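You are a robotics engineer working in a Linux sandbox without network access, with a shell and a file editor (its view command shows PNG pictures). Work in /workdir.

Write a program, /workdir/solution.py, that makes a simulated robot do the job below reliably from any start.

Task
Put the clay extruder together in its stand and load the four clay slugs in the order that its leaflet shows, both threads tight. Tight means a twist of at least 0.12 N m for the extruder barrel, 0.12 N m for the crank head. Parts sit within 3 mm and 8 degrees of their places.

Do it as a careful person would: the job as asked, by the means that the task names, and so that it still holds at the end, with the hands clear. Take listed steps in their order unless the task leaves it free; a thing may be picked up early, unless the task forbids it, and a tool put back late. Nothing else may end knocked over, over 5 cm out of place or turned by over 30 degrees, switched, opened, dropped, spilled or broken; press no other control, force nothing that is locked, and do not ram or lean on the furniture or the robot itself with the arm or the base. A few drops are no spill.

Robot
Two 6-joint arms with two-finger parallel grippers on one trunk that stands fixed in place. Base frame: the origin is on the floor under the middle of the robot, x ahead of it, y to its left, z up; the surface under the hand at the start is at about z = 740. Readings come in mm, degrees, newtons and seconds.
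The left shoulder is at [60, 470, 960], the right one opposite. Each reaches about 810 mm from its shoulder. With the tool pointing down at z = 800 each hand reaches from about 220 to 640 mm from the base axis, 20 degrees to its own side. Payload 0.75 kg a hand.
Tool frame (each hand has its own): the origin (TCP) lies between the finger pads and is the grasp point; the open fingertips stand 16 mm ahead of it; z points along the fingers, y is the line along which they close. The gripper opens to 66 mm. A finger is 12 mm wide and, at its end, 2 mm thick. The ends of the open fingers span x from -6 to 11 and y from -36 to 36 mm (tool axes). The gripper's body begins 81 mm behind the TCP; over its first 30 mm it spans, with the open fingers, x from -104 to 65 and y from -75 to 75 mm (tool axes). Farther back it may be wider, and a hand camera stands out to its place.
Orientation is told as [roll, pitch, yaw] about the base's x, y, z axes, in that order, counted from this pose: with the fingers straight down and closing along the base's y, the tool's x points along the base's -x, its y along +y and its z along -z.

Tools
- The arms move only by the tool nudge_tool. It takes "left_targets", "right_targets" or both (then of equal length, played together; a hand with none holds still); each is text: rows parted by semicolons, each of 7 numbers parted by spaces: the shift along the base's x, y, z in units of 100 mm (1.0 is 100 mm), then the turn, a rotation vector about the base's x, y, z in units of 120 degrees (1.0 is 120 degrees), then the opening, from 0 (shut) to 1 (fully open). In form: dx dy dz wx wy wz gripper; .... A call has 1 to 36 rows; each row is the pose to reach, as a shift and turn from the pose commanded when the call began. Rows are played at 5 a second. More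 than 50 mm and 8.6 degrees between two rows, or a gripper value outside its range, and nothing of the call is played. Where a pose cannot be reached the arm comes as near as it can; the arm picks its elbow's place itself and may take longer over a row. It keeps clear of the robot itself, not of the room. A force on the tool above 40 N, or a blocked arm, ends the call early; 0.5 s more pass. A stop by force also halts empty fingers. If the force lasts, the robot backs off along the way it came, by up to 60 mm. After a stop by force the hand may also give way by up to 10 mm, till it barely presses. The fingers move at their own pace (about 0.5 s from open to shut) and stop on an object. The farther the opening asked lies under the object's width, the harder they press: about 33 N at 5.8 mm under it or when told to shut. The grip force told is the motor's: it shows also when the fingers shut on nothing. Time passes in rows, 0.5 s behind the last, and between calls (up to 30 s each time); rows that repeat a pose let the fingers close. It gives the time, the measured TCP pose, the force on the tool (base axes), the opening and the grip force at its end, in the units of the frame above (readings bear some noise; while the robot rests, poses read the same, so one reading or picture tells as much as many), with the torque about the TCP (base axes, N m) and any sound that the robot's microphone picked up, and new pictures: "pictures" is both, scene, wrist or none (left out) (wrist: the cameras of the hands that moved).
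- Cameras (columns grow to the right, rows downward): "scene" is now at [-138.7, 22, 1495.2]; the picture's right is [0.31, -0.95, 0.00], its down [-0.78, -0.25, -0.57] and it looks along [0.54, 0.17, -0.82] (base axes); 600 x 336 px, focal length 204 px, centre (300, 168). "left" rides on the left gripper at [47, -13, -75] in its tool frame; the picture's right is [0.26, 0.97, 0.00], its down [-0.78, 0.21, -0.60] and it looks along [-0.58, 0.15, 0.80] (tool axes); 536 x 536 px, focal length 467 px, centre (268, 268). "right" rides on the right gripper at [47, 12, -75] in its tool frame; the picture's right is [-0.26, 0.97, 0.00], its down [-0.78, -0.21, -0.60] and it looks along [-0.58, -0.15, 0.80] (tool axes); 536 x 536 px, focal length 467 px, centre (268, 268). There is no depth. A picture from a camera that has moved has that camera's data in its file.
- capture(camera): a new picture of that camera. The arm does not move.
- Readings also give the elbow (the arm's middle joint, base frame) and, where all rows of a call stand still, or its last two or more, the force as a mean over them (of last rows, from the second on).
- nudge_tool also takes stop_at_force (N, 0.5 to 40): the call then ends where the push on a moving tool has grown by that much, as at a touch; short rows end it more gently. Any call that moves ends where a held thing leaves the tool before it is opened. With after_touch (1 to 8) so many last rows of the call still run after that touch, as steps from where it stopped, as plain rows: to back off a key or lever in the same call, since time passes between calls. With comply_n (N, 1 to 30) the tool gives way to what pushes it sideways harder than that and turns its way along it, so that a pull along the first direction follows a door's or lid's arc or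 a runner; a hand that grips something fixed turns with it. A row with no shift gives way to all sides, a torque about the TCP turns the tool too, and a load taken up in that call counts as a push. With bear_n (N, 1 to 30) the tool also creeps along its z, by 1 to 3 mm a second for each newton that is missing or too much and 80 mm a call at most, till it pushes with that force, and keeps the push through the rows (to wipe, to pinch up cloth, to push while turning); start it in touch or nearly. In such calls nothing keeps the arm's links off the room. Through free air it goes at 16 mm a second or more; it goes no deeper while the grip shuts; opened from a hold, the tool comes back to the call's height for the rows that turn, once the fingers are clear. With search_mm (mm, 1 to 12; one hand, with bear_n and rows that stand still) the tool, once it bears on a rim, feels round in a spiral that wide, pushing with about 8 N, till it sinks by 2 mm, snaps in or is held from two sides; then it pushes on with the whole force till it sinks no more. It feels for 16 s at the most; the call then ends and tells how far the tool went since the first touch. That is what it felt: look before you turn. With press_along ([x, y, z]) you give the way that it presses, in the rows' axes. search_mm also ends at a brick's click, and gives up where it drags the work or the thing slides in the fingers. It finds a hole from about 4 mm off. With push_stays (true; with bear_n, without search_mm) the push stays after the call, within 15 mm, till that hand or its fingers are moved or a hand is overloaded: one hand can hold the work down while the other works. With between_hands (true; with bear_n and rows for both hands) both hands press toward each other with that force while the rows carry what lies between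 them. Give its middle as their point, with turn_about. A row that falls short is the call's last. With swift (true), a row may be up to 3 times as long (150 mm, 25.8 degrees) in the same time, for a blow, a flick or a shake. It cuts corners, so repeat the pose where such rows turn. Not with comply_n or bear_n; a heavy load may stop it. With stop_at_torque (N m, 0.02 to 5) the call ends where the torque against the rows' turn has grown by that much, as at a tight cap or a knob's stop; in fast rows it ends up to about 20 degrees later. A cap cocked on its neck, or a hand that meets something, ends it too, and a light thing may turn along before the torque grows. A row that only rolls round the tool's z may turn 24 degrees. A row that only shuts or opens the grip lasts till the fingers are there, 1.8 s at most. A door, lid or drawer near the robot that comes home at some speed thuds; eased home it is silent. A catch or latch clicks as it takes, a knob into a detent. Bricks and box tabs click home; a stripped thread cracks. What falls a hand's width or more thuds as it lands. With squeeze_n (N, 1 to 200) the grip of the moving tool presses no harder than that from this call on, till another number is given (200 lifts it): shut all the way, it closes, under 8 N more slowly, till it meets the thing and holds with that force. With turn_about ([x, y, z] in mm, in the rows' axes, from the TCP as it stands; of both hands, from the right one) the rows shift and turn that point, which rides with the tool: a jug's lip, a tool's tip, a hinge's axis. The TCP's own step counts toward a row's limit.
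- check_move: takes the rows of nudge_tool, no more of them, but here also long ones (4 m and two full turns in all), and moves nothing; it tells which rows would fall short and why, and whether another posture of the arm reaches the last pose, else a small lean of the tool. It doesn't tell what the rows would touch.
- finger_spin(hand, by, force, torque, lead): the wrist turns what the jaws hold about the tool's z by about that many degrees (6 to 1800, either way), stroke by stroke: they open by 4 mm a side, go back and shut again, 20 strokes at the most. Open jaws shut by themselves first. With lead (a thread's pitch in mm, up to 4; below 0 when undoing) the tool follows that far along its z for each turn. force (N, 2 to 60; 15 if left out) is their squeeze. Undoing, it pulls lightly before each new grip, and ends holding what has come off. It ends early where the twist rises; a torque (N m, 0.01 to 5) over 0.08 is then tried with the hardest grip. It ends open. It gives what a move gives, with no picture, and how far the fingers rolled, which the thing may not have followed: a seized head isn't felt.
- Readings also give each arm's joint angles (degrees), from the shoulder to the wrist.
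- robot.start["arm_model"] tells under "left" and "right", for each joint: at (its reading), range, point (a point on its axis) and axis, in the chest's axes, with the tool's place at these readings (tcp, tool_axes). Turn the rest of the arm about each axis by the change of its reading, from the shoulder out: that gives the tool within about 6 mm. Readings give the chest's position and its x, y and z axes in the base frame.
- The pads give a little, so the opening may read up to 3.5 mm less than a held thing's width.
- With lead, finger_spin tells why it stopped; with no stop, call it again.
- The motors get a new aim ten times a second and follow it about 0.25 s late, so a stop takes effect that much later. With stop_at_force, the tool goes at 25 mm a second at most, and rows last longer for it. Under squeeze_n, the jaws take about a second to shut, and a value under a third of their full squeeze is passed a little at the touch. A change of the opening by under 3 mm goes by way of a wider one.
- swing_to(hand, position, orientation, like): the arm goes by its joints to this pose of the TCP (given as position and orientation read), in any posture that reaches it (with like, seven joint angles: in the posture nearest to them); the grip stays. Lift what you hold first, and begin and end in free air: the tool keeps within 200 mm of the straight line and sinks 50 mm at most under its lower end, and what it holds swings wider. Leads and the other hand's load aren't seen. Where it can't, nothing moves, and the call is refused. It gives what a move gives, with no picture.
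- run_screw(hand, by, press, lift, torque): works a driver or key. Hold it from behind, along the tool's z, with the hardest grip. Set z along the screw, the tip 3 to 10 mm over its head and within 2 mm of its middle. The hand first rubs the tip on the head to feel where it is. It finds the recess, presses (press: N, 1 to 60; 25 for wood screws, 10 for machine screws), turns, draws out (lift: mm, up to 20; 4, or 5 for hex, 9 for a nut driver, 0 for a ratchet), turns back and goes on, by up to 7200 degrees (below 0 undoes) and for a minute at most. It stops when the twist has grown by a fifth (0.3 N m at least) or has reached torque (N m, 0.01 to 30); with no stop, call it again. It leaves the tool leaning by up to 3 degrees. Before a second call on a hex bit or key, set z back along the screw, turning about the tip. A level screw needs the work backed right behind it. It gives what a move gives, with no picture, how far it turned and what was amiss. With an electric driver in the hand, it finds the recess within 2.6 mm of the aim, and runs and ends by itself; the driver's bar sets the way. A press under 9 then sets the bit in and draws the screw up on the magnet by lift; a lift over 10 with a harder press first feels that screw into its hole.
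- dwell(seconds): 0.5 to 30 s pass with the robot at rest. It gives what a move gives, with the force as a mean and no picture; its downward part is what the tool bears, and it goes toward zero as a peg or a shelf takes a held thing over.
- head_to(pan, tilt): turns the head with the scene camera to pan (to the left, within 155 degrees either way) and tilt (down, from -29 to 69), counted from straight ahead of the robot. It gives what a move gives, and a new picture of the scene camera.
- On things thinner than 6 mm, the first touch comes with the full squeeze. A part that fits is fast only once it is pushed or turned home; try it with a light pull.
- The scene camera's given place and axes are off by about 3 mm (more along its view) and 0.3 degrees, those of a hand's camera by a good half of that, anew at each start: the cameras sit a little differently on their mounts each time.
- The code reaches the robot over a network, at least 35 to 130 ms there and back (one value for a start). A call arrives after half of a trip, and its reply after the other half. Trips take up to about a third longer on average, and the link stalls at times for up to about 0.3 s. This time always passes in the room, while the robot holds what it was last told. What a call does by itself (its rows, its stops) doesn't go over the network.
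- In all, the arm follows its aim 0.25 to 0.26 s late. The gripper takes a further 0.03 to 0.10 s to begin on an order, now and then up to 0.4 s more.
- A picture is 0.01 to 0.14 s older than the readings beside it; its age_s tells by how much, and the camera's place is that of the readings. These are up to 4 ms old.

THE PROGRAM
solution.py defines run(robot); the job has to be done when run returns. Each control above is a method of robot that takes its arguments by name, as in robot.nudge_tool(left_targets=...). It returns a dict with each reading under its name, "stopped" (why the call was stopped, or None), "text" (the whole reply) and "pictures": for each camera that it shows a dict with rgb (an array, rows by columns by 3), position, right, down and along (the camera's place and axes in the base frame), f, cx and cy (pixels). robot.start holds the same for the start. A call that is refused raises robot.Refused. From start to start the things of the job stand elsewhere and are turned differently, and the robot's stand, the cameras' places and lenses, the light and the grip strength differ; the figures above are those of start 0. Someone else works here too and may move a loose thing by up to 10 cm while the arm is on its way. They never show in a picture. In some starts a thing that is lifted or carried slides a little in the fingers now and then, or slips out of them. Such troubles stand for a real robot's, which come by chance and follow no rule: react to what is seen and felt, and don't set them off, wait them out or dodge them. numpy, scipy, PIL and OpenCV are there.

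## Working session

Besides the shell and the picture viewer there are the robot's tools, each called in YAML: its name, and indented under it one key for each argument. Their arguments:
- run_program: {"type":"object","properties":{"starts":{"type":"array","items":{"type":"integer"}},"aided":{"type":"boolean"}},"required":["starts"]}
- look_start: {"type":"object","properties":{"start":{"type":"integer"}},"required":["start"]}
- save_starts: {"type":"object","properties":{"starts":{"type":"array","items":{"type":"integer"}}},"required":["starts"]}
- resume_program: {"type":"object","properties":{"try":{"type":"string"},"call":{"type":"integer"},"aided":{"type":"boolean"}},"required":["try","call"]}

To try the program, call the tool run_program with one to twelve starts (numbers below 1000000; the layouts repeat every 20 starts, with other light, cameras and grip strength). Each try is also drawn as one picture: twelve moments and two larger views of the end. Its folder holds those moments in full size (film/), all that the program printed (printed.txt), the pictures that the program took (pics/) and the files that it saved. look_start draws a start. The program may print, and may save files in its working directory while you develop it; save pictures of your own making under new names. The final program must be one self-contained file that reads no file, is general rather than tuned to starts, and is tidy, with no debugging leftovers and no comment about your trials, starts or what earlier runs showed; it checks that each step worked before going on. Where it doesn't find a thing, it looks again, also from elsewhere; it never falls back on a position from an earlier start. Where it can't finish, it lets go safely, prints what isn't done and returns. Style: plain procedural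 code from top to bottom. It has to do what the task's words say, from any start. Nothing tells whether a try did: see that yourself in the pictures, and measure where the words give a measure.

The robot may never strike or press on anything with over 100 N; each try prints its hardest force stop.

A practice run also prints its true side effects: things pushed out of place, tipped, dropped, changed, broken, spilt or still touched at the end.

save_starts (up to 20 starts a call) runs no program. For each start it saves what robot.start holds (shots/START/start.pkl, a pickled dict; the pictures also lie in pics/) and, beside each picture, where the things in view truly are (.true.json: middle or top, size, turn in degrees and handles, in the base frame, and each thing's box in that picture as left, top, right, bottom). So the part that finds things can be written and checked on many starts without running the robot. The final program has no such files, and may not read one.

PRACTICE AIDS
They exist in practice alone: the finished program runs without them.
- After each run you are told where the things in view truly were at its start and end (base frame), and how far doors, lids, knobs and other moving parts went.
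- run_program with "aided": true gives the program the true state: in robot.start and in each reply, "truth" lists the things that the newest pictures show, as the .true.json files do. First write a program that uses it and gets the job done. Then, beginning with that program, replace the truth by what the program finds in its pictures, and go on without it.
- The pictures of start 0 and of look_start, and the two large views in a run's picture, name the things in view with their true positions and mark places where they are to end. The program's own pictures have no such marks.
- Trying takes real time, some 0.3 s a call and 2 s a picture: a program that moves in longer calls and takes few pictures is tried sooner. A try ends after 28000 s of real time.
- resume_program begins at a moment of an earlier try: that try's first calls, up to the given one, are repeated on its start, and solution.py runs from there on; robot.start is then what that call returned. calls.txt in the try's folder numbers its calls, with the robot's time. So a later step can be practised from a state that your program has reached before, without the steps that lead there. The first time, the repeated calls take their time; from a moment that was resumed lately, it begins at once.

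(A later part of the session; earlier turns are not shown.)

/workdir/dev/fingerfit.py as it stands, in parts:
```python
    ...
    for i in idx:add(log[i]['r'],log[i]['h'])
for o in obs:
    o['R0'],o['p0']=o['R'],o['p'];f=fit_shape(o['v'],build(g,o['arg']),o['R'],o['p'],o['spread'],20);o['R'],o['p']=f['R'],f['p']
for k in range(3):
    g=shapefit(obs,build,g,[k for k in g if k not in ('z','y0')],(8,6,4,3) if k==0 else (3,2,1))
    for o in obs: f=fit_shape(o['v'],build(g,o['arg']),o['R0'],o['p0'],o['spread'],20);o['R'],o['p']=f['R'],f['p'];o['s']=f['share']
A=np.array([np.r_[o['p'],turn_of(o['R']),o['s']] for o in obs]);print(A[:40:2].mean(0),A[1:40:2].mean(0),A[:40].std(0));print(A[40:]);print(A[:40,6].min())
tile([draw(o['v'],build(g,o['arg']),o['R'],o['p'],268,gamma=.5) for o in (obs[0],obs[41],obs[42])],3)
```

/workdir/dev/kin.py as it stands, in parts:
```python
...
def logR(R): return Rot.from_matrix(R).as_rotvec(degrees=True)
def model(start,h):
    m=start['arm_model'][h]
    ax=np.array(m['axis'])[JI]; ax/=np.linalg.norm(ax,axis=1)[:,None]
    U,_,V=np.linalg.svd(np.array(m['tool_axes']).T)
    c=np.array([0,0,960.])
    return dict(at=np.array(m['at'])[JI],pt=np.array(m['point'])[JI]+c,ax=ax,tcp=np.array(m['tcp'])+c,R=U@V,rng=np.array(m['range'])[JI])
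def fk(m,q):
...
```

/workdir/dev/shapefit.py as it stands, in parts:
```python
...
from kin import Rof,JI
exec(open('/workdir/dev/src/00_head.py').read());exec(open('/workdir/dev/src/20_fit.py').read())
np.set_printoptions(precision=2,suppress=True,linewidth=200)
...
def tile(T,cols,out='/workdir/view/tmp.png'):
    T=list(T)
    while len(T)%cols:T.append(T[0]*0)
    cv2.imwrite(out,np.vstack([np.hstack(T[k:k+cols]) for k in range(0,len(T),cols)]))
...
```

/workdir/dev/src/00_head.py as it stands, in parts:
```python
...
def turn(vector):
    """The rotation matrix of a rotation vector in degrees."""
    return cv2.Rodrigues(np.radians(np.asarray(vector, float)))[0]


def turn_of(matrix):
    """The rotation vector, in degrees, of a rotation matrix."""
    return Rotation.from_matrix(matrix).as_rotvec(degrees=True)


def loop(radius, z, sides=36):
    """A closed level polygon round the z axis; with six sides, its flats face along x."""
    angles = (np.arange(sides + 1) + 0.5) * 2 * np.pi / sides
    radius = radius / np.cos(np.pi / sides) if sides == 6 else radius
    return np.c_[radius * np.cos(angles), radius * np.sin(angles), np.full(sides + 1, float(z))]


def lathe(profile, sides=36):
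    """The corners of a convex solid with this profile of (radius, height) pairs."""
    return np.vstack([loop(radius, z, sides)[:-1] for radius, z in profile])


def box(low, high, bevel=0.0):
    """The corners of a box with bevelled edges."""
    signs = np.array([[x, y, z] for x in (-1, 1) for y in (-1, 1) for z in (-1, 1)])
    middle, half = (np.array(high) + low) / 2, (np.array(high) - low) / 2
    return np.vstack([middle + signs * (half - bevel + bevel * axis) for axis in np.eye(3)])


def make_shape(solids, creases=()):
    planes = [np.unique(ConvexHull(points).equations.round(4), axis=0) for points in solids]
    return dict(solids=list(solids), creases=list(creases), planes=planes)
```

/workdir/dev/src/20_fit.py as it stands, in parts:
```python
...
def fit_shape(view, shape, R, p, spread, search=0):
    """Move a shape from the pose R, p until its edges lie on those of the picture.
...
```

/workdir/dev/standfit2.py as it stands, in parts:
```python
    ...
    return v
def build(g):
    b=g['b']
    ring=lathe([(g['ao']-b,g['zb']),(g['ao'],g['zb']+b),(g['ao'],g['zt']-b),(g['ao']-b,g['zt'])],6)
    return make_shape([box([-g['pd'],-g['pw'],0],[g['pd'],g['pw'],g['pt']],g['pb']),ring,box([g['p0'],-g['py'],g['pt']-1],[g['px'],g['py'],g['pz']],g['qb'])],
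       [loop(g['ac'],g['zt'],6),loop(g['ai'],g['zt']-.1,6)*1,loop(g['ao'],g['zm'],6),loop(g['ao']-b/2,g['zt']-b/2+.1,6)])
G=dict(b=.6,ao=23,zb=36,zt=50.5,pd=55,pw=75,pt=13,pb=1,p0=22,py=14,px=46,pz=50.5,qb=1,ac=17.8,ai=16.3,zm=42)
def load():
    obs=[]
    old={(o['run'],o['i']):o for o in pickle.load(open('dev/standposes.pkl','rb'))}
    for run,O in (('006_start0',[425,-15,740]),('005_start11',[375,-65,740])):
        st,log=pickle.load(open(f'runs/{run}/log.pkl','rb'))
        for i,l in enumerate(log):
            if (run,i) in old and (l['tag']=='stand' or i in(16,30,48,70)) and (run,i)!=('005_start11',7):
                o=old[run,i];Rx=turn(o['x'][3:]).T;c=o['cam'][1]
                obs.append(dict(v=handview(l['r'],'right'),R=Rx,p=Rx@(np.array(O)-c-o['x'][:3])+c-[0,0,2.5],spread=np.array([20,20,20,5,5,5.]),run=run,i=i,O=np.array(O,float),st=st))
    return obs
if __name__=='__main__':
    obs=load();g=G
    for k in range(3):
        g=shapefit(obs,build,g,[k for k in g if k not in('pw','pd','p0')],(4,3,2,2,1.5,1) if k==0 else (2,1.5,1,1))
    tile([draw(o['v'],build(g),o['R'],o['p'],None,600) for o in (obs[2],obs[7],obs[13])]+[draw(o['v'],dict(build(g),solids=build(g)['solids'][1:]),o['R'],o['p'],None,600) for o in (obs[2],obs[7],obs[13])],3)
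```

View /workdir/view/tmp.png

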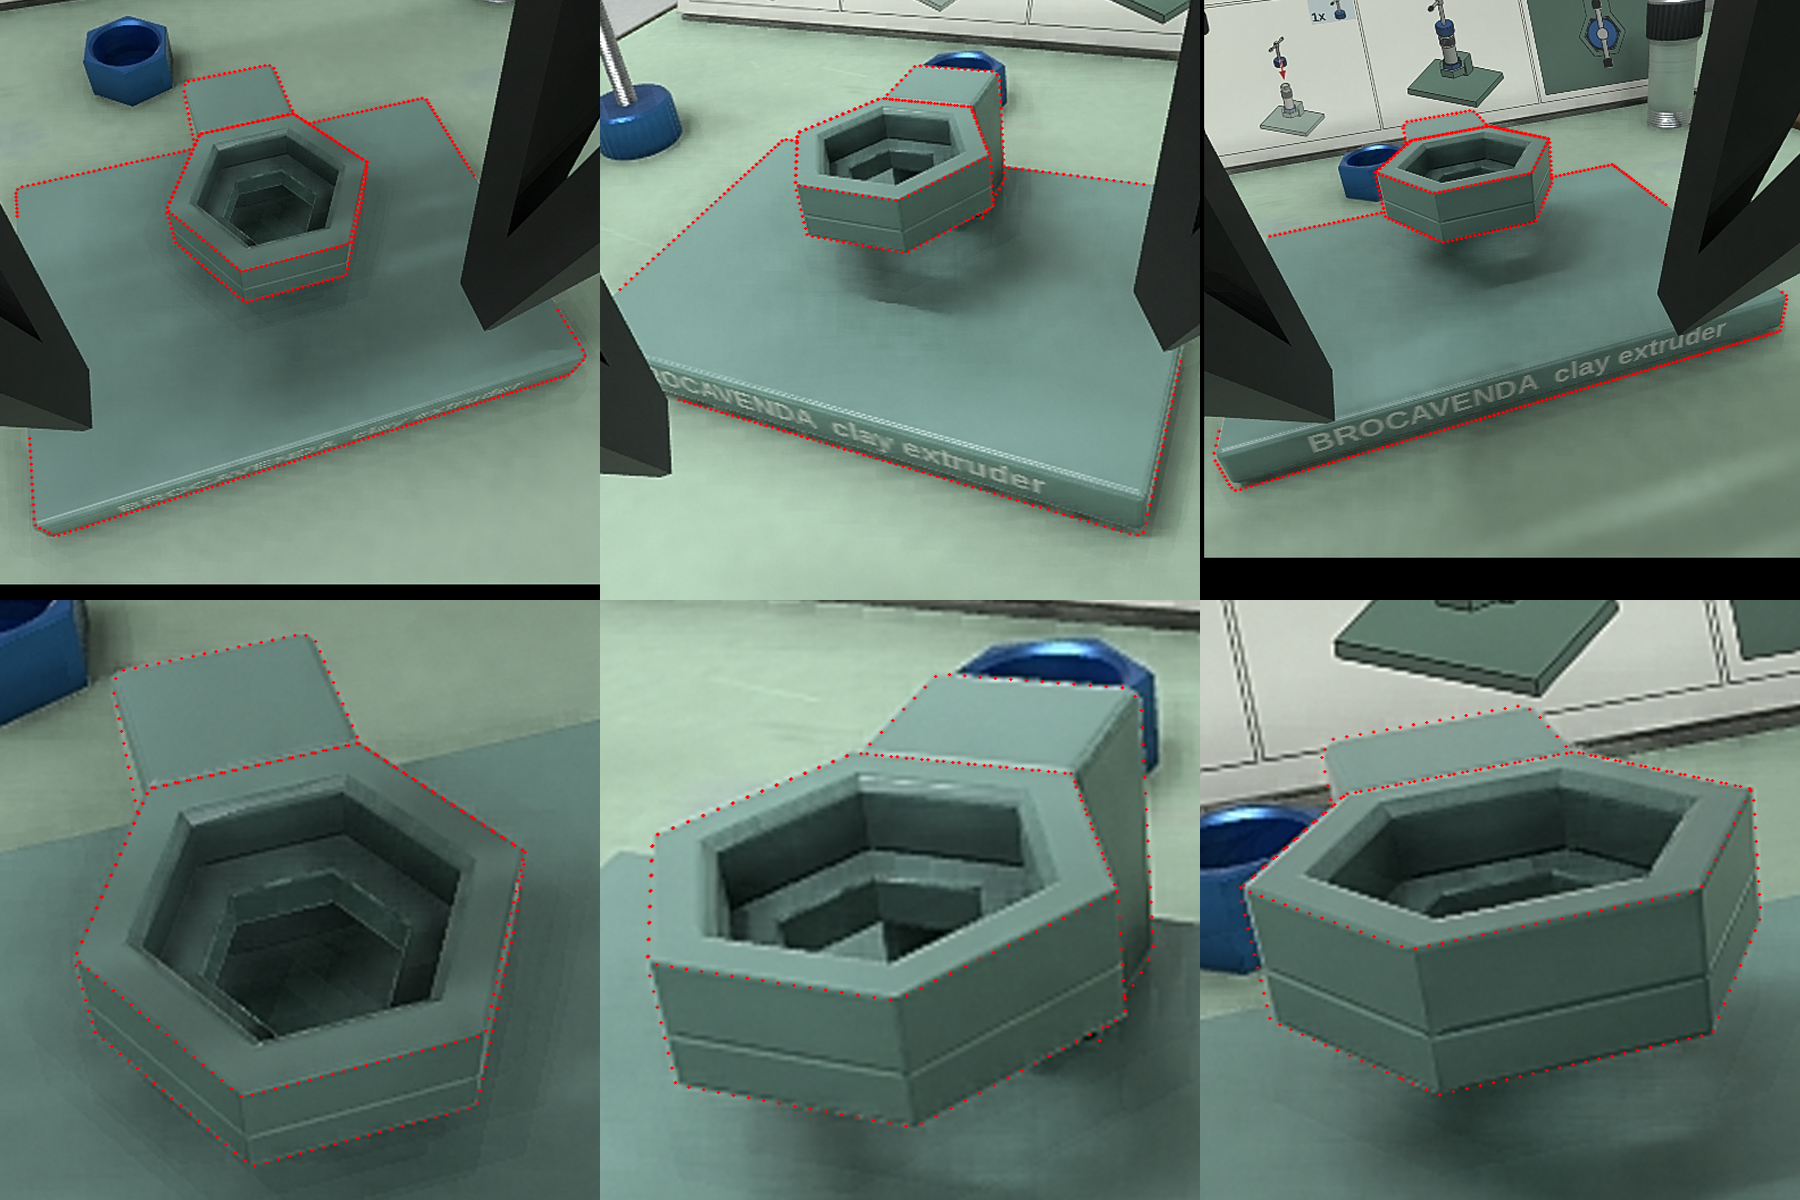

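```bash
cd /workdir; python3 - <<'E'
s=open('dev/src/00_head.py').read()
s=s[:s.index('def make_shape')]+'''def make_shape(solids, creases=(), sunk=0.0):
    """A shape: convex solids, and lines on them that show as edges, up to `sunk` below their tops."""
    lowered = [np.c_[points[:, :2], np.minimum(points[:, 2], points[:, 2].max() - sunk)] for points in solids]
    planes = [np.unique(ConvexHull(points).equations.round(4), axis=0) for points in lowered]
    return dict(solids=list(solids), creases=list(creases), planes=planes)
'''
open('dev/src/00_head.py','w').write(s)
s=open('dev/standfit2.py').read()
a=s.index('def build');b=s.index('def load')
s=s[:a]+'''def build(g):
    ring=lathe([(g['ao'],g['zb']),(g['ao'],g['zt'])],6)
    return make_shape([box([-g['pd'],-g['pw'],g['z0']],[g['pd'],g['pw'],g['pt']],g['pb']),ring,box([g['p0'],-g['py'],g['pt']-1],[g['px'],g['py'],g['pz']],g['qb'])],
       [loop(g['ac'],g['zt'],6),loop(g['ai'],g['zi'],6),loop(g['ao'],g['zt'],6)],1.6)
G=dict(ao=23,zb=36,zt=50.8,zi=49.5,pd=55,pw=75,pt=13.8,z0=0,pb=1.2,p0=22,py=14,px=46.5,pz=51,qb=1.6,ac=17.8,ai=16.4)
'''+s[b:]
s=s.replace("('pw','pd','p0')","('pw','p0','pz')").replace("(4,3,2,2,1.5,1) if k==0 else (2,1.5,1,1)","(3,2,1.5,1,1) if k==0 else (1.5,1,1)")
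s=s.replace("    obs=load();g=G\n","    obs=load();g=G\n    for o in obs: f=fit_shape(o['v'],build(g),o['R'],o['p'],o['spread'],10);o['R'],o['p']=f['R'],f['p']\n")
s=s[:s.index('    tile(')]+'''    D=[]
    for o in obs:
        f=fit_shape(o['v'],build(g),np.eye(3),o['O'],o['spread'],40);Rt,pt=o['v']['tool']
        tp=f['R'].T@(pt-f['p'])+o['O'];tR=f['R'].T@Rt
        print(o['i'],o['v']['q'].round(),(tp-pt).round(1),turn_of(tR@Rt.T).round(1),round(f['share'],2),f['count'],np.sqrt(np.diag(f['cov'])).round(2),'diff',np.linalg.norm(f['p']-o['p']).round(2),np.linalg.norm(turn_of(f['R']@o['R'].T)).round(2))
        D.append(dict(run=o['run'],q=o['v']['q'],p=pt,R=Rt,tp=tp,tR=tR,m=kin.model(o['st'],'right')))
    pickle.dump(D,open('dev/calib.pkl','wb'))
'''
open('dev/standfit2.py','w').write(s)
E
time python3 dev/standfit2.py
```

```text
{'ao': '23.09~0.02', 'zb': '35.77~0.09', 'zt': '50.74~0.08', 'zi': '49.57~0.09', 'pd': '54.61~0.03', 'pt': '13.93~0.11', 'z0': '-1.09~0.13', 'pb': '1.37~0.11', 'py': '14.02~0.05', 'px': '46.58~0.10', 'qb': '2.01~0.11', 'ac': '17.85~0.02', 'ai': '16.43~0.02'} rms 0.63
{'ao': '23.08~0.02', 'zb': '35.78~0.09', 'zt': '50.74~0.08', 'zi': '49.57~0.09', 'pd': '54.61~0.03', 'pt': '13.91~0.11', 'z0': '-1.10~0.13', 'pb': '1.37~0.11', 'py': '14.01~0.05', 'px': '46.57~0.10', 'qb': '2.00~0.11', 'ac': '17.86~0.02', 'ai': '16.42~0.02'} rms 0.62
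{'ao': '23.08~0.02', 'zb': '35.78~0.09', 'zt': '50.75~0.08', 'zi': '49.58~0.09', 'pd': '54.61~0.03', 'pt': '13.91~0.11', 'z0': '-1.09~0.13', 'pb': '1.36~0.11', 'py': '14.01~0.05', 'px': '46.56~0.10', 'qb': '1.99~0.11', 'ac': '17.86~0.02', 'ai': '16.42~0.02'} rms 0.62
1 [64. 41. 49. -0. 90. 64.] [-3.3  1.4  5.6] [ 2.2  1.6 -1.6] 0.89 392 [0.28 0.14 0.35 0.18 0.19 0.16] diff 0.1 0.07
2 [60. 46. 53. -0. 81. 60.] [-3.2  3.2  5. ] [ 2.   1.6 -2.2] 0.84 496 [0.17 0.1  0.19 0.12 0.13 0.12] diff 0.38 0.05
3 [56. 52. 52. -0. 77. 56.] [-2.9  3.1  2.6] [ 1.8  1.1 -2.1] 0.88 649 [0.07 0.07 0.09 0.08 0.07 0.06] diff 0.1 0.06
4 [ 61.  48.  67. -15.  61.  68.] [-3.   2.5  0.7] [ 2.1  0.8 -2.2] 0.88 623 [0.08 0.06 0.06 0.07 0.07 0.07] diff 0.08 0.09
5 [52. 61. 34.  8. 92. 52.] [-2.6  2.7  3.2] [ 1.5  1.  -1.9] 0.88 677 [0.06 0.07 0.11 0.08 0.07 0.06] diff 0.58 0.25
6 [53. 54. 43.  3. 95. 14.] [-2.7  2.5  2.7] [ 1.8  1.  -2. ] 0.9 594 [0.09 0.08 0.14 0.09 0.1  0.09] diff 0.03 0.05
7 [55. 41. 69.  0. 73. 15.] [-2.8  2.7  2.2] [ 2.1  0.9 -2.2] 0.93 550 [0.11 0.08 0.13 0.09 0.1  0.1 ] diff 0.01 0.03
8 [ 58.  29.  99. -10.  36.  24.] [-1.5  2.1  1.6] [ 2.3  0.7 -2.5] 0.95 474 [0.15 0.1  0.1  0.09 0.11 0.11] diff 0.03 0.03
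9 [54. 30. 89. -0. 52.  3.] [-2.   1.5  3.5] [ 2.1  1.2 -2.1] 0.9 520 [0.13 0.1  0.13 0.09 0.12 0.1 ] diff 2.32 0.43
10 [ 49.  38.  72.   1.  72. -31.] [-2.2  1.6  3.3] [ 1.9  1.  -2.4] 0.89 580 [0.09 0.09 0.14 0.09 0.12 0.08] diff 0.06 0.03
11 [ 46.  42.  63.   0.  76. -64.] [-0.9  0.8  3.8] [ 1.8  1.1 -2. ] 0.84 606 [0.07 0.1  0.14 0.09 0.11 0.09] diff 0.34 0.43
12 [56. 32. 76.  0. 75. 16.] [-3.   2.3  3.1] [ 2.1  1.1 -2.2] 0.93 454 [0.17 0.13 0.23 0.14 0.14 0.12] diff 0.04 0.02
13 [58. 56. 37. -0. 87. 78.] [-2.7  3.1  4. ] [ 2.   1.5 -2.1] 0.89 533 [0.11 0.1  0.15 0.1  0.11 0.1 ] diff 0.14 0.05
14 [ 66.  45.  75. -28.  55.  81.] [-3.5  1.6 -0.2] [ 2.3  0.8 -2.1] 0.91 548 [0.12 0.07 0.06 0.08 0.07 0.12] diff 0.11 0.21
15 [56. 45. 71. -7. 57. 39.] [-2.1  2.4  1. ] [ 2.2  0.7 -2.1] 0.83 683 [0.08 0.05 0.06 0.07 0.07 0.07] diff 2.53 1.2
16 [52. 45. 68. -3. 58. 14.] [-1.6  2.2  2.4] [ 2.2  1.2 -2. ] 0.94 688 [0.08 0.05 0.07 0.06 0.07 0.07] diff 0.4 0.34
30 [52. 44. 68. -2. 58. 13.] [-1.5  2.2  2.1] [ 2.2  1.2 -2.1] 0.9 707 [0.08 0.04 0.08 0.05 0.07 0.06] diff 0.29 0.23
48 [52. 44. 68. -2. 57. 13.] [-1.3  2.3  2.3] [ 2.2  1.2 -2.2] 0.86 662 [0.1  0.06 0.1  0.06 0.08 0.08] diff 0.08 0.05
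70 [52. 44. 68. -2. 58. 13.] [-1.5  1.9  2.3] [ 2.2  1.2 -2.1] 0.92 704 [0.08 0.04 0.07 0.05 0.07 0.06] diff 0.28 0.23
1 [67. 26. 77. -0. 79. 67.] [ 0.  -4.1  5.5] [0.6 3.5 1.1] 0.7 401 [0.34 0.15 0.39 0.2  0.2  0.19] diff 1.59 0.3
2 [62. 31. 80. -0. 70. 62.] [-0.3 -3.9  4.8] [0.8 3.4 0.9] 0.7 516 [0.17 0.1  0.2  0.13 0.13 0.13] diff 0.13 0.09
3 [58. 36. 80. -0. 64. 58.] [-3.1 -0.9  0.1] [-0.   1.2 -0.3] 0.48 650 [0.1  0.08 0.13 0.1  0.1  0.08] diff 1.24 2.14
4 [ 64.  35.  91. -17.  51.  74.] [-3.7 -6.1 -0.3] [-0.   1.4  0.2] 0.48 609 [0.13 0.08 0.08 0.1  0.1  0.11] diff 4.88 0.66
5 [51. 44. 66. 12. 80. 48.] [ 0.6 -1.8  4.5] [1.5 3.1 1. ] 0.84 698 [0.06 0.07 0.11 0.09 0.07 0.06] diff 0.3 0.3
6 [ 46.  56.  45.  21. 100.  46.] [ 1.8 -2.3  6.7] [2.6 3.  1.3] 0.85 707 [0.06 0.08 0.12 0.1  0.08 0.06] diff 0.08 0.07
8 [56. 28. 92.  1. 62. 15.] [-1.1 -4.   3.3] [0.8 3.  0.4] 0.77 564 [0.12 0.11 0.15 0.1  0.1  0.1 ] diff 0.26 0.12
9 [ 60.  18. 116. -14.  29.  31.] [ 2.9 -7.6 -1.1] [-0.2  1.3 -0.3] 0.91 477 [0.16 0.1  0.1  0.09 0.12 0.12] diff 0.02 0.02
10 [ 61.  20. 124. -71.  12.  89.] [ 0.4 -7.7 -0.1] [-2.2 -1.7 -2.3] 0.5 539 [0.15 0.08 0.09 0.11 0.13 0.11] diff 7.09 2.41
11 [  64.   27.  132. -143.   30.  164.] [-0.1 -2.3  1.8] [ 0.2 -1.8  0.4] 0.37 568 [0.21 0.19 0.06 0.14 0.13 0.21] diff 16.2 2.51
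12 [ 59.  24. 124. -76.  10.  82.] [  8.4 -10.3  -0.2] [-0.7 -0.8 -1. ] 0.76 501 [0.13 0.09 0.05 0.09 0.1  0.09] diff 3.22 1.49
13 [  56.   23.  125. -102.    4.  104.] [  9.2 -12.7  -5.1] [ 2.1  0.4 -1.2] 0.46 521 [0.2  0.14 0.07 0.16 0.17 0.11] diff 6.21 2.44
14 [ 69.  29. 112. -59.  29.  60.] [ 2.7 -7.6 -2.6] [-1.9 -0.6 -1.9] 0.56 481 [0.14 0.14 0.07 0.09 0.1  0.13] diff 4.29 1.51
real	0m27.296s
user	0m30.344s
sys	0m0.491s
```

```bash
cd /workdir; python3 - <<'E'
s=open('dev/standfit2.py').read()
s=s.replace("f=fit_shape(o['v'],build(g),np.eye(3),o['O'],o['spread'],40);Rt","f=max([fit_shape(o['v'],build(g),turn(e[3:])@o['R'],o['p']+e[:3],o['spread'],8) for e in np.random.randn(10,6)*[1,1,1,.8,.8,.8]],key=lambda f:f['share']);Rt")
s=s.replace("        print(o['i'],o['v']['q']","        if o['run'][2]=='5':print(o['i'],o['v']['q']").replace("range(3):\n        g=shapefit","range(1):\n        g=shapefit")
open('dev/standfit2.py','w').write(s)
E
python3 dev/standfit2.py | cut -c1-100; cat > dev/calfit.py <<'E'
from kin import *
np.set_printoptions(precision=2,suppress=True,linewidth=200)
D=pickle.load(open('dev/calib.pkl','rb'))
def feats(d,kind):
    p,R,J=fk(d['m'],d['q']);F=[J]
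    if 'g' in kind:
        w=p-200*R[:,2];A=J[3:];S=d['m']['pt'][1]
        # lever of hand weight about joints
        c=p-110*R[:,2];Jz=(J[2]+np.radians(np.cross(A.T,c-p)[:,2]))
        F.append((J*Jz/5)[:,[1,2,3,4]])
    if 't' in kind: F.append(np.vstack([R,0*R]))
    if 'r' in kind: F.append(np.vstack([0*R,R]))
    if 'b' in kind: F.append(np.vstack([np.eye(3),0*R]))
    if 'B' in kind: F.append(np.vstack([0*R,np.eye(3)]))
    return np.hstack(F)
for run in('006_start0','005_start11'):
  for kind in('j','jg','jt','jb','jgt','jtr','jbB','jgtrb'):
    U=[d for d in D if d['run']==run];W=np.array([1,1,1,3,3,3.])
    A=np.vstack([feats(d,kind)*W[:,None] for d in U]);y=np.concatenate([np.r_[d['tp']-d['p'],logR(d['tR']@d['R'].T)]*W for d in U])
    x=np.linalg.solve(A.T@A+.02*np.eye(A.shape[1]),A.T@y);r=(y-A@x).reshape(-1,6)/W
    print(run,kind,'rms',np.sqrt((r**2).mean(0)),x)
E
python3 dev/calfit.py
```

```text
{'ao': '23.09~0.02', 'zb': '35.77~0.09', 'zt': '50.74~0.08', 'zi': '49.57~0.09', 'pd': '54.61~0.03',
1 [67. 26. 77. -0. 79. 67.] [-0.  -4.   5.7] [0.6 3.6 1.1] 0.71 401 [0.34 0.15 0.39 0.21 0.2  0.19] 
2 [62. 31. 80. -0. 70. 62.] [-0.4 -3.9  4.8] [0.8 3.4 0.9] 0.71 517 [0.17 0.1  0.2  0.13 0.13 0.13] 
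3 [58. 36. 80. -0. 64. 58.] [-0.1 -3.4  3.2] [0.7 3.1 0.5] 0.77 659 [0.08 0.07 0.1  0.09 0.08 0.07] 
4 [ 64.  35.  91. -17.  51.  74.] [ 1.2 -6.6 -1.5] [-0.4  1.9  0.1] 0.82 630 [0.09 0.07 0.06 0.08 0.
5 [51. 44. 66. 12. 80. 48.] [ 0.5 -1.8  4.5] [1.5 3.  1. ] 0.84 698 [0.06 0.07 0.11 0.09 0.07 0.06] 
6 [ 46.  56.  45.  21. 100.  46.] [ 1.8 -2.3  6.7] [2.6 3.  1.3] 0.85 708 [0.06 0.08 0.12 0.1  0.08 
8 [56. 28. 92.  1. 62. 15.] [-1.1 -4.   3.3] [0.8 3.  0.4] 0.77 563 [0.12 0.11 0.15 0.1  0.1  0.1 ] 
9 [ 60.  18. 116. -14.  29.  31.] [ 2.9 -7.6 -1.1] [-0.2  1.3 -0.3] 0.91 477 [0.16 0.1  0.1  0.09 0.
10 [ 61.  20. 124. -71.  12.  89.] [  9.5 -10.2  -0.3] [-0.8  0.1 -2.3] 0.79 534 [0.11 0.07 0.07 0.1
11 [  64.   27.  132. -143.   30.  164.] [10.4 -9.   1.9] [-0.3 -2.2 -2. ] 0.81 557 [0.13 0.07 0.05 
12 [ 59.  24. 124. -76.  10.  82.] [  8.4 -10.3  -0.2] [-0.7 -0.8 -1. ] 0.76 501 [0.13 0.09 0.05 0.0
13 [  56.   23.  125. -102.    4.  104.] [11.  -8.9  1.2] [ 0.1 -0.6 -1.5] 0.76 526 [0.11 0.08 0.05 
14 [ 69.  29. 112. -59.  29.  60.] [  8.  -10.7  -1.9] [-1.   0.5 -1. ] 0.78 499 [0.11 0.09 0.05 0.0
006_start0 j rms [0.57 1.01 1.25 0.2  0.27 0.18] [-0.34 -0.73  0.75  2.07 -0.93  1.26]
006_start0 jg rms [0.56 0.93 1.26 0.19 0.26 0.18] [-0.34 -1.17  0.87  2.08 -0.95  1.25 -0.22  0.07  0.05  2.16]
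006_start0 jt rms [0.47 0.71 1.15 0.19 0.25 0.19] [-0.43 -0.6   0.27  2.08 -0.62  1.15  1.74  0.26  1.05]
006_start0 jb rms [0.57 0.8  1.16 0.18 0.25 0.19] [-0.43 -0.28 -0.28  2.09 -0.44  1.14 -2.28 -1.85 -1.01]
006_start0 jgt rms [0.47 0.67 1.1  0.18 0.25 0.19] [-0.44 -1.32  0.82  2.09 -0.64  1.14 -0.39  0.51  0.07  1.46  1.77  0.37  0.89]
006_start0 jtr rms [0.47 0.62 1.12 0.15 0.26 0.15] [-0.38 -0.41  0.05  1.92 -0.38  0.63  1.72  0.38  0.45 -0.31 -0.12  0.63]
006_start0 jbB rms [0.58 0.7  1.21 0.15 0.23 0.14] [-0.37 -0.23 -0.32  1.4  -0.15  1.3  -3.15 -0.27 -0.82  0.63  0.42 -0.09]
006_start0 jgtrb rms [0.48 0.39 0.94 0.14 0.21 0.17] [-0.29 -1.42  1.01  1.91  0.29  0.67 -0.61  1.89  1.87  1.24  1.37  1.12 -3.82 -0.29  0.03  0.67 -0.39 -2.85 -7.7 ]
005_start11 j rms [0.87 0.54 1.62 0.32 0.44 0.32] [-1.32 -0.35  0.17  2.95  0.96 -3.19]
005_start11 jg rms [0.77 0.63 1.22 0.36 0.45 0.33] [-1.27 -0.34  1.14  2.85  1.14 -3.05 -0.04  1.3   0.56  0.64]
005_start11 jt rms [0.84 0.46 1.33 0.33 0.45 0.32] [-1.4   0.06 -0.26  2.86  1.03 -3.21  1.68 -0.01 -1.79]
005_start11 jb rms [0.93 0.53 1.62 0.24 0.45 0.31] [-1.06 -0.58  0.37  2.94  0.98 -2.95  2.17 -0.47 -1.01]
005_start11 jgt rms [0.79 0.59 1.24 0.34 0.44 0.32] [-1.33 -0.1   0.39  2.82  1.08 -3.1  -0.08  0.73  1.28  0.71  1.23 -0.31 -1.46]
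005_start11 jtr rms [0.85 0.49 1.29 0.3  0.43 0.32] [-1.41  0.24 -0.4   2.76  1.25 -1.58  1.78  0.42 -2.68 -0.34 -0.05 -1.58]
005_start11 jbB rms [0.85 0.53 1.65 0.2  0.43 0.31] [-1.76 -0.73  0.49  2.89  1.08 -2.84 -2.42  3.17 -1.73  0.09  0.11  0.82]
005_start11 jgtrb rms [0.79 0.43 0.98 0.24 0.41 0.33] [-0.64 -0.31  0.71  2.66  1.47 -1.19 -0.16  1.54  2.72  0.66  0.61  1.27 -2.71 -0.11  0.31 -1.19  3.68 -5.37 -3.82]
```

```bash
cd /workdir; ls; ls dev dev/src runs; cat dev/src/00_head.py; cat dev/src/20_fit.py
```

```text
dev
pics
runs
shots
solution.py
start0
view
dev:
an1.py
calfit.py
calib.pkl
crop.py
exp1.py
exp2.py
exp3.py
fing.py
fingerfit.py
kin.py
mont.py
plot.py
shapefit.py
show.py
src
standfit.py
standfit2.py
standposes.pkl
t.py
table.py
vis0.py

dev/src:
00_head.py
20_fit.py

runs:
002_start1
003_start0
004_start0
005_start11
006_start0
import cv2
import numpy as np
from scipy.spatial import ConvexHull
from scipy.spatial.transform import Rotation


def turn(vector):
    """The rotation matrix of a rotation vector in degrees."""
    return cv2.Rodrigues(np.radians(np.asarray(vector, float)))[0]


def turn_of(matrix):
    """The rotation vector, in degrees, of a rotation matrix."""
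    return Rotation.from_matrix(matrix).as_rotvec(degrees=True)


def loop(radius, z, sides=36):
    """A closed level polygon round the z axis; with six sides, its flats face along x."""
    angles = (np.arange(sides + 1) + 0.5) * 2 * np.pi / sides
    radius = radius / np.cos(np.pi / sides) if sides == 6 else radius
    return np.c_[radius * np.cos(angles), radius * np.sin(angles), np.full(sides + 1, float(z))]


def lathe(profile, sides=36):
    """The corners of a convex solid with this profile of (radius, height) pairs."""
    return np.vstack([loop(radius, z, sides)[:-1] for radius, z in profile])


def box(low, high, bevel=0.0):
    """The corners of a box with bevelled edges."""
    signs = np.array([[x, y, z] for x in (-1, 1) for y in (-1, 1) for z in (-1, 1)])
    middle, half = (np.array(high) + low) / 2, (np.array(high) - low) / 2
    return np.vstack([middle + signs * (half - bevel + bevel * axis) for axis in np.eye(3)])


def make_shape(solids, creases=(), sunk=0.0):
    """A shape: convex solids, and lines on them that show as edges, up to `sunk` below their tops."""
    lowered = [np.c_[points[:, :2], np.minimum(points[:, 2], points[:, 2].max() - sunk)] for points in solids]
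    planes = [np.unique(ConvexHull(points).equations.round(4), axis=0) for points in lowered]
    return dict(solids=list(solids), creases=list(creases), planes=planes)


# ---------------------------------------------------------------- fitting shapes to pictures

def project(view, points):
    """Pixel coordinates of base-frame points."""
    local = (np.asarray(points, float) - view["p"]) @ view["R"]
    return local[..., :2] / np.maximum(local[..., 2:], 1.0) * view["f"] + view["c"]


def at_height(view, pixels, z):
    """The base-frame points at height z that lie behind these pixels."""
    flat = (np.asarray(pixels, float) - view["c"]) / view["f"]
    rays = np.concatenate([flat, np.ones_like(flat[..., :1])], -1) @ view["R"].T
    return view["p"] + rays * (z - view["p"][2]) / np.minimum(rays[..., 2:], -1e-3)


def sample(image, pixels):
    pixels = np.asarray(pixels, np.float32)
    return cv2.remap(image, pixels[..., 0], pixels[..., 1], cv2.INTER_LINEAR, borderMode=cv2.BORDER_REPLICATE)


def visible(view, pixels):
    """Which pixels lie inside the picture and are not covered by the hand or its load."""
    rows, columns = view["covered"].shape
    u, v = np.round(pixels).astype(int).T
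    inside = (u > 3) & (v > 3) & (u < columns - 4) & (v < rows - 4)
    return inside & (view["covered"][np.clip(v, 0, rows - 1), np.clip(u, 0, columns - 1)] == 0)


def outlines(view, shape, R, p):
    """The lines of a shape that may show as edges: each solid's silhouette, then the creases."""
    lines = []
    for points in shape["solids"]:
        order = cv2.convexHull(project(view, points @ R.T + p).astype(np.float32), returnPoints=False)[:, 0]
        lines.append(points[np.append(order, order[0])])
    return lines + shape["creases"]


def edge_points(view, shape, R, p, spacing=4.0):
    """Visible points along a shape's edges: in its own frame, in pixels, their normals, and their lines."""
    points, normals, owners = [], [], []
    for owner, line in enumerate(outlines(view, shape, R, p)):
        steps = np.diff(project(view, line @ R.T + p), axis=0)
        lengths = np.linalg.norm(steps, axis=1) + 1e-9
        ends = np.cumsum(lengths)
        along = np.arange(spacing / 2, min(ends[-1], 4000.0), spacing)
        k = np.searchsorted(ends, along)
        points.append(line[k + 1] - (line[k + 1] - line[k]) * ((ends[k] - along) / lengths[k])[:, None])
        normals.append(steps[k][:, ::-1] * [1, -1] / lengths[k, None])
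        owners.append(np.full(len(k), owner))
    points, normals, owners = np.vstack(points), np.vstack(normals), np.concatenate(owners)
    pixels = project(view, points @ R.T + p)
    keep = visible(view, pixels)
    points, pixels, normals, owners = points[keep], pixels[keep], normals[keep], owners[keep]
    to_eye = R.T @ (view["p"] - p) - points
    keep = np.ones(len(points), bool)
    for planes in shape["planes"]:
        facing = to_eye @ planes[:, :3].T
        cross = -(points @ planes[:, :3].T + planes[:, 3] + 0.15) / np.where(np.abs(facing) < 1e-9, 1e-9, facing)
        keep &= np.where(facing < 0, cross, 0).max(1).clip(0) >= np.where(facing >= 0, cross, 1).min(1)
    return points[keep], pixels[keep], normals[keep], owners[keep]


def edge_profiles(view, pixels, normals, reach):
    """Offsets along each normal, and how clear an edge lies at each of them (0 to 1)."""
    offsets = np.arange(-reach - 1.5, reach + 1.6, 0.5)
    line = pixels[:, None] + offsets[None, :, None] * normals[:, None]
    sideways = normals[:, None, ::-1] * [1, -1]
    colour = sum(sample(view["smooth"], line + k * sideways) for k in (-1.5, 0.0, 1.5)) / 3
    change = np.linalg.norm(colour[:, 4:] - colour[:, :-4], axis=2)
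    before, middle, after = change[:, :-2], change[:, 1:-1], change[:, 2:]
    peak = (middle >= before) & (middle > after)
    shift = 0.25 * (before - after) / np.minimum(before - 2 * middle + after, -1e-6)
    contrast = middle / (colour[:, 3:-3].mean(2) + 25)
    return offsets[3:-3] + np.where(peak, shift, 0), peak * contrast ** 2 / (contrast ** 2 + 0.12 ** 2)


def best_shift(view, pixels, normals, reach):
    """The shift in pixels that lays the most edge points on edges."""
    offsets, clear = edge_profiles(view, pixels, normals, int(reach * 1.5))
    clear = cv2.GaussianBlur(clear.astype(np.float32), (11, 1), 2.5)
    grid = np.arange(-reach, reach + 0.1, 1.5)
    shifts = np.stack(np.meshgrid(grid, grid), -1).reshape(-1, 2)
    index = np.round(shifts @ normals.T * 2 + (clear.shape[1] - 1) / 2).astype(int)
    score = clear[np.arange(len(pixels)), index.clip(0, clear.shape[1] - 1)].sum(1)
    return shifts[np.argmax(score * (1 - 0.1 * (shifts ** 2).sum(1) / reach ** 2))]


def fit_shape(view, shape, R, p, spread, search=0):
    """Move a shape from the pose R, p until its edges lie on those of the picture.

    spread: how far the pose may be off (mm along, then degrees about, the base axes).
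    search: how many pixels off it may be at first.
    Gives the pose, the share of edge points that met an edge, their number, and the covariance.
    """
    R_given, p_given = R, np.array(p, float)
    p = p_given.copy()
    prior = np.diag(1.0 / np.maximum(spread, 1e-3) ** 2)
    result = dict(R=R, p=p, share=0.0, count=0, cov=np.linalg.inv(prior))
    for reach, widths in ((search, ()), (8, (4, 3, 2)), (5, (2, 1.5, 1)), (3, (1, 0.8, 0.7))):
        points, pixels, normals, _ = edge_points(view, shape, R, p)
        if len(points) < 12:
            return result
        if not widths:
            if reach:
                depth = (p - view["p"]) @ view["R"][:, 2]
                p = p + view["R"][:, :2] @ best_shift(view, pixels, normals, reach) * depth / view["f"]
            continue
        offsets, clear = edge_profiles(view, pixels, normals, reach)
        for width in np.repeat(widths, 2):
            arms = points @ R.T
            local = (arms + p - view["p"]) @ view["R"]
            flat = local[:, :2] / local[:, 2:]
            moved = ((flat * view["f"] + view["c"] - pixels) * normals).sum(1)
            slope = np.c_[normals, -(flat * normals).sum(1)] * view["f"] / local[:, 2:] @ view["R"].T
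            jacobian = np.c_[slope, np.radians(np.cross(arms, slope))]
            gaps = offsets - moved[:, None]
            match = clear * np.exp(-0.5 * (gaps / width) ** 2)
            total = match.sum(1) + 1e-9
            weight = total / (total + 0.25) / (4 * width ** 2)
            information = jacobian.T * weight @ jacobian + prior
            drift = np.r_[p - p_given, turn_of(R @ R_given.T)]
            step = np.linalg.solve(information, jacobian.T @ (weight * (match * gaps).sum(1) / total) - prior @ drift)
            R, p = turn(step[3:]) @ R, p + step[:3]
    met = (clear * (np.abs(gaps) < 1.3)).max(1)
    return dict(R=R, p=p, share=float(np.minimum(2 * met, 1).mean()), count=len(points), cov=np.linalg.inv(information))


def cover(view, shape, R, p, margin=5):
    """Mark the part of the picture that a shape hides."""
    for points in shape["solids"]:
        hull = cv2.convexHull(project(view, points @ R.T + p).clip(-9000, 9000).astype(np.int32))
        cv2.fillConvexPoly(view["covered"], hull, 1)
        cv2.polylines(view["covered"], [hull], True, 1, 2 * margin)
```

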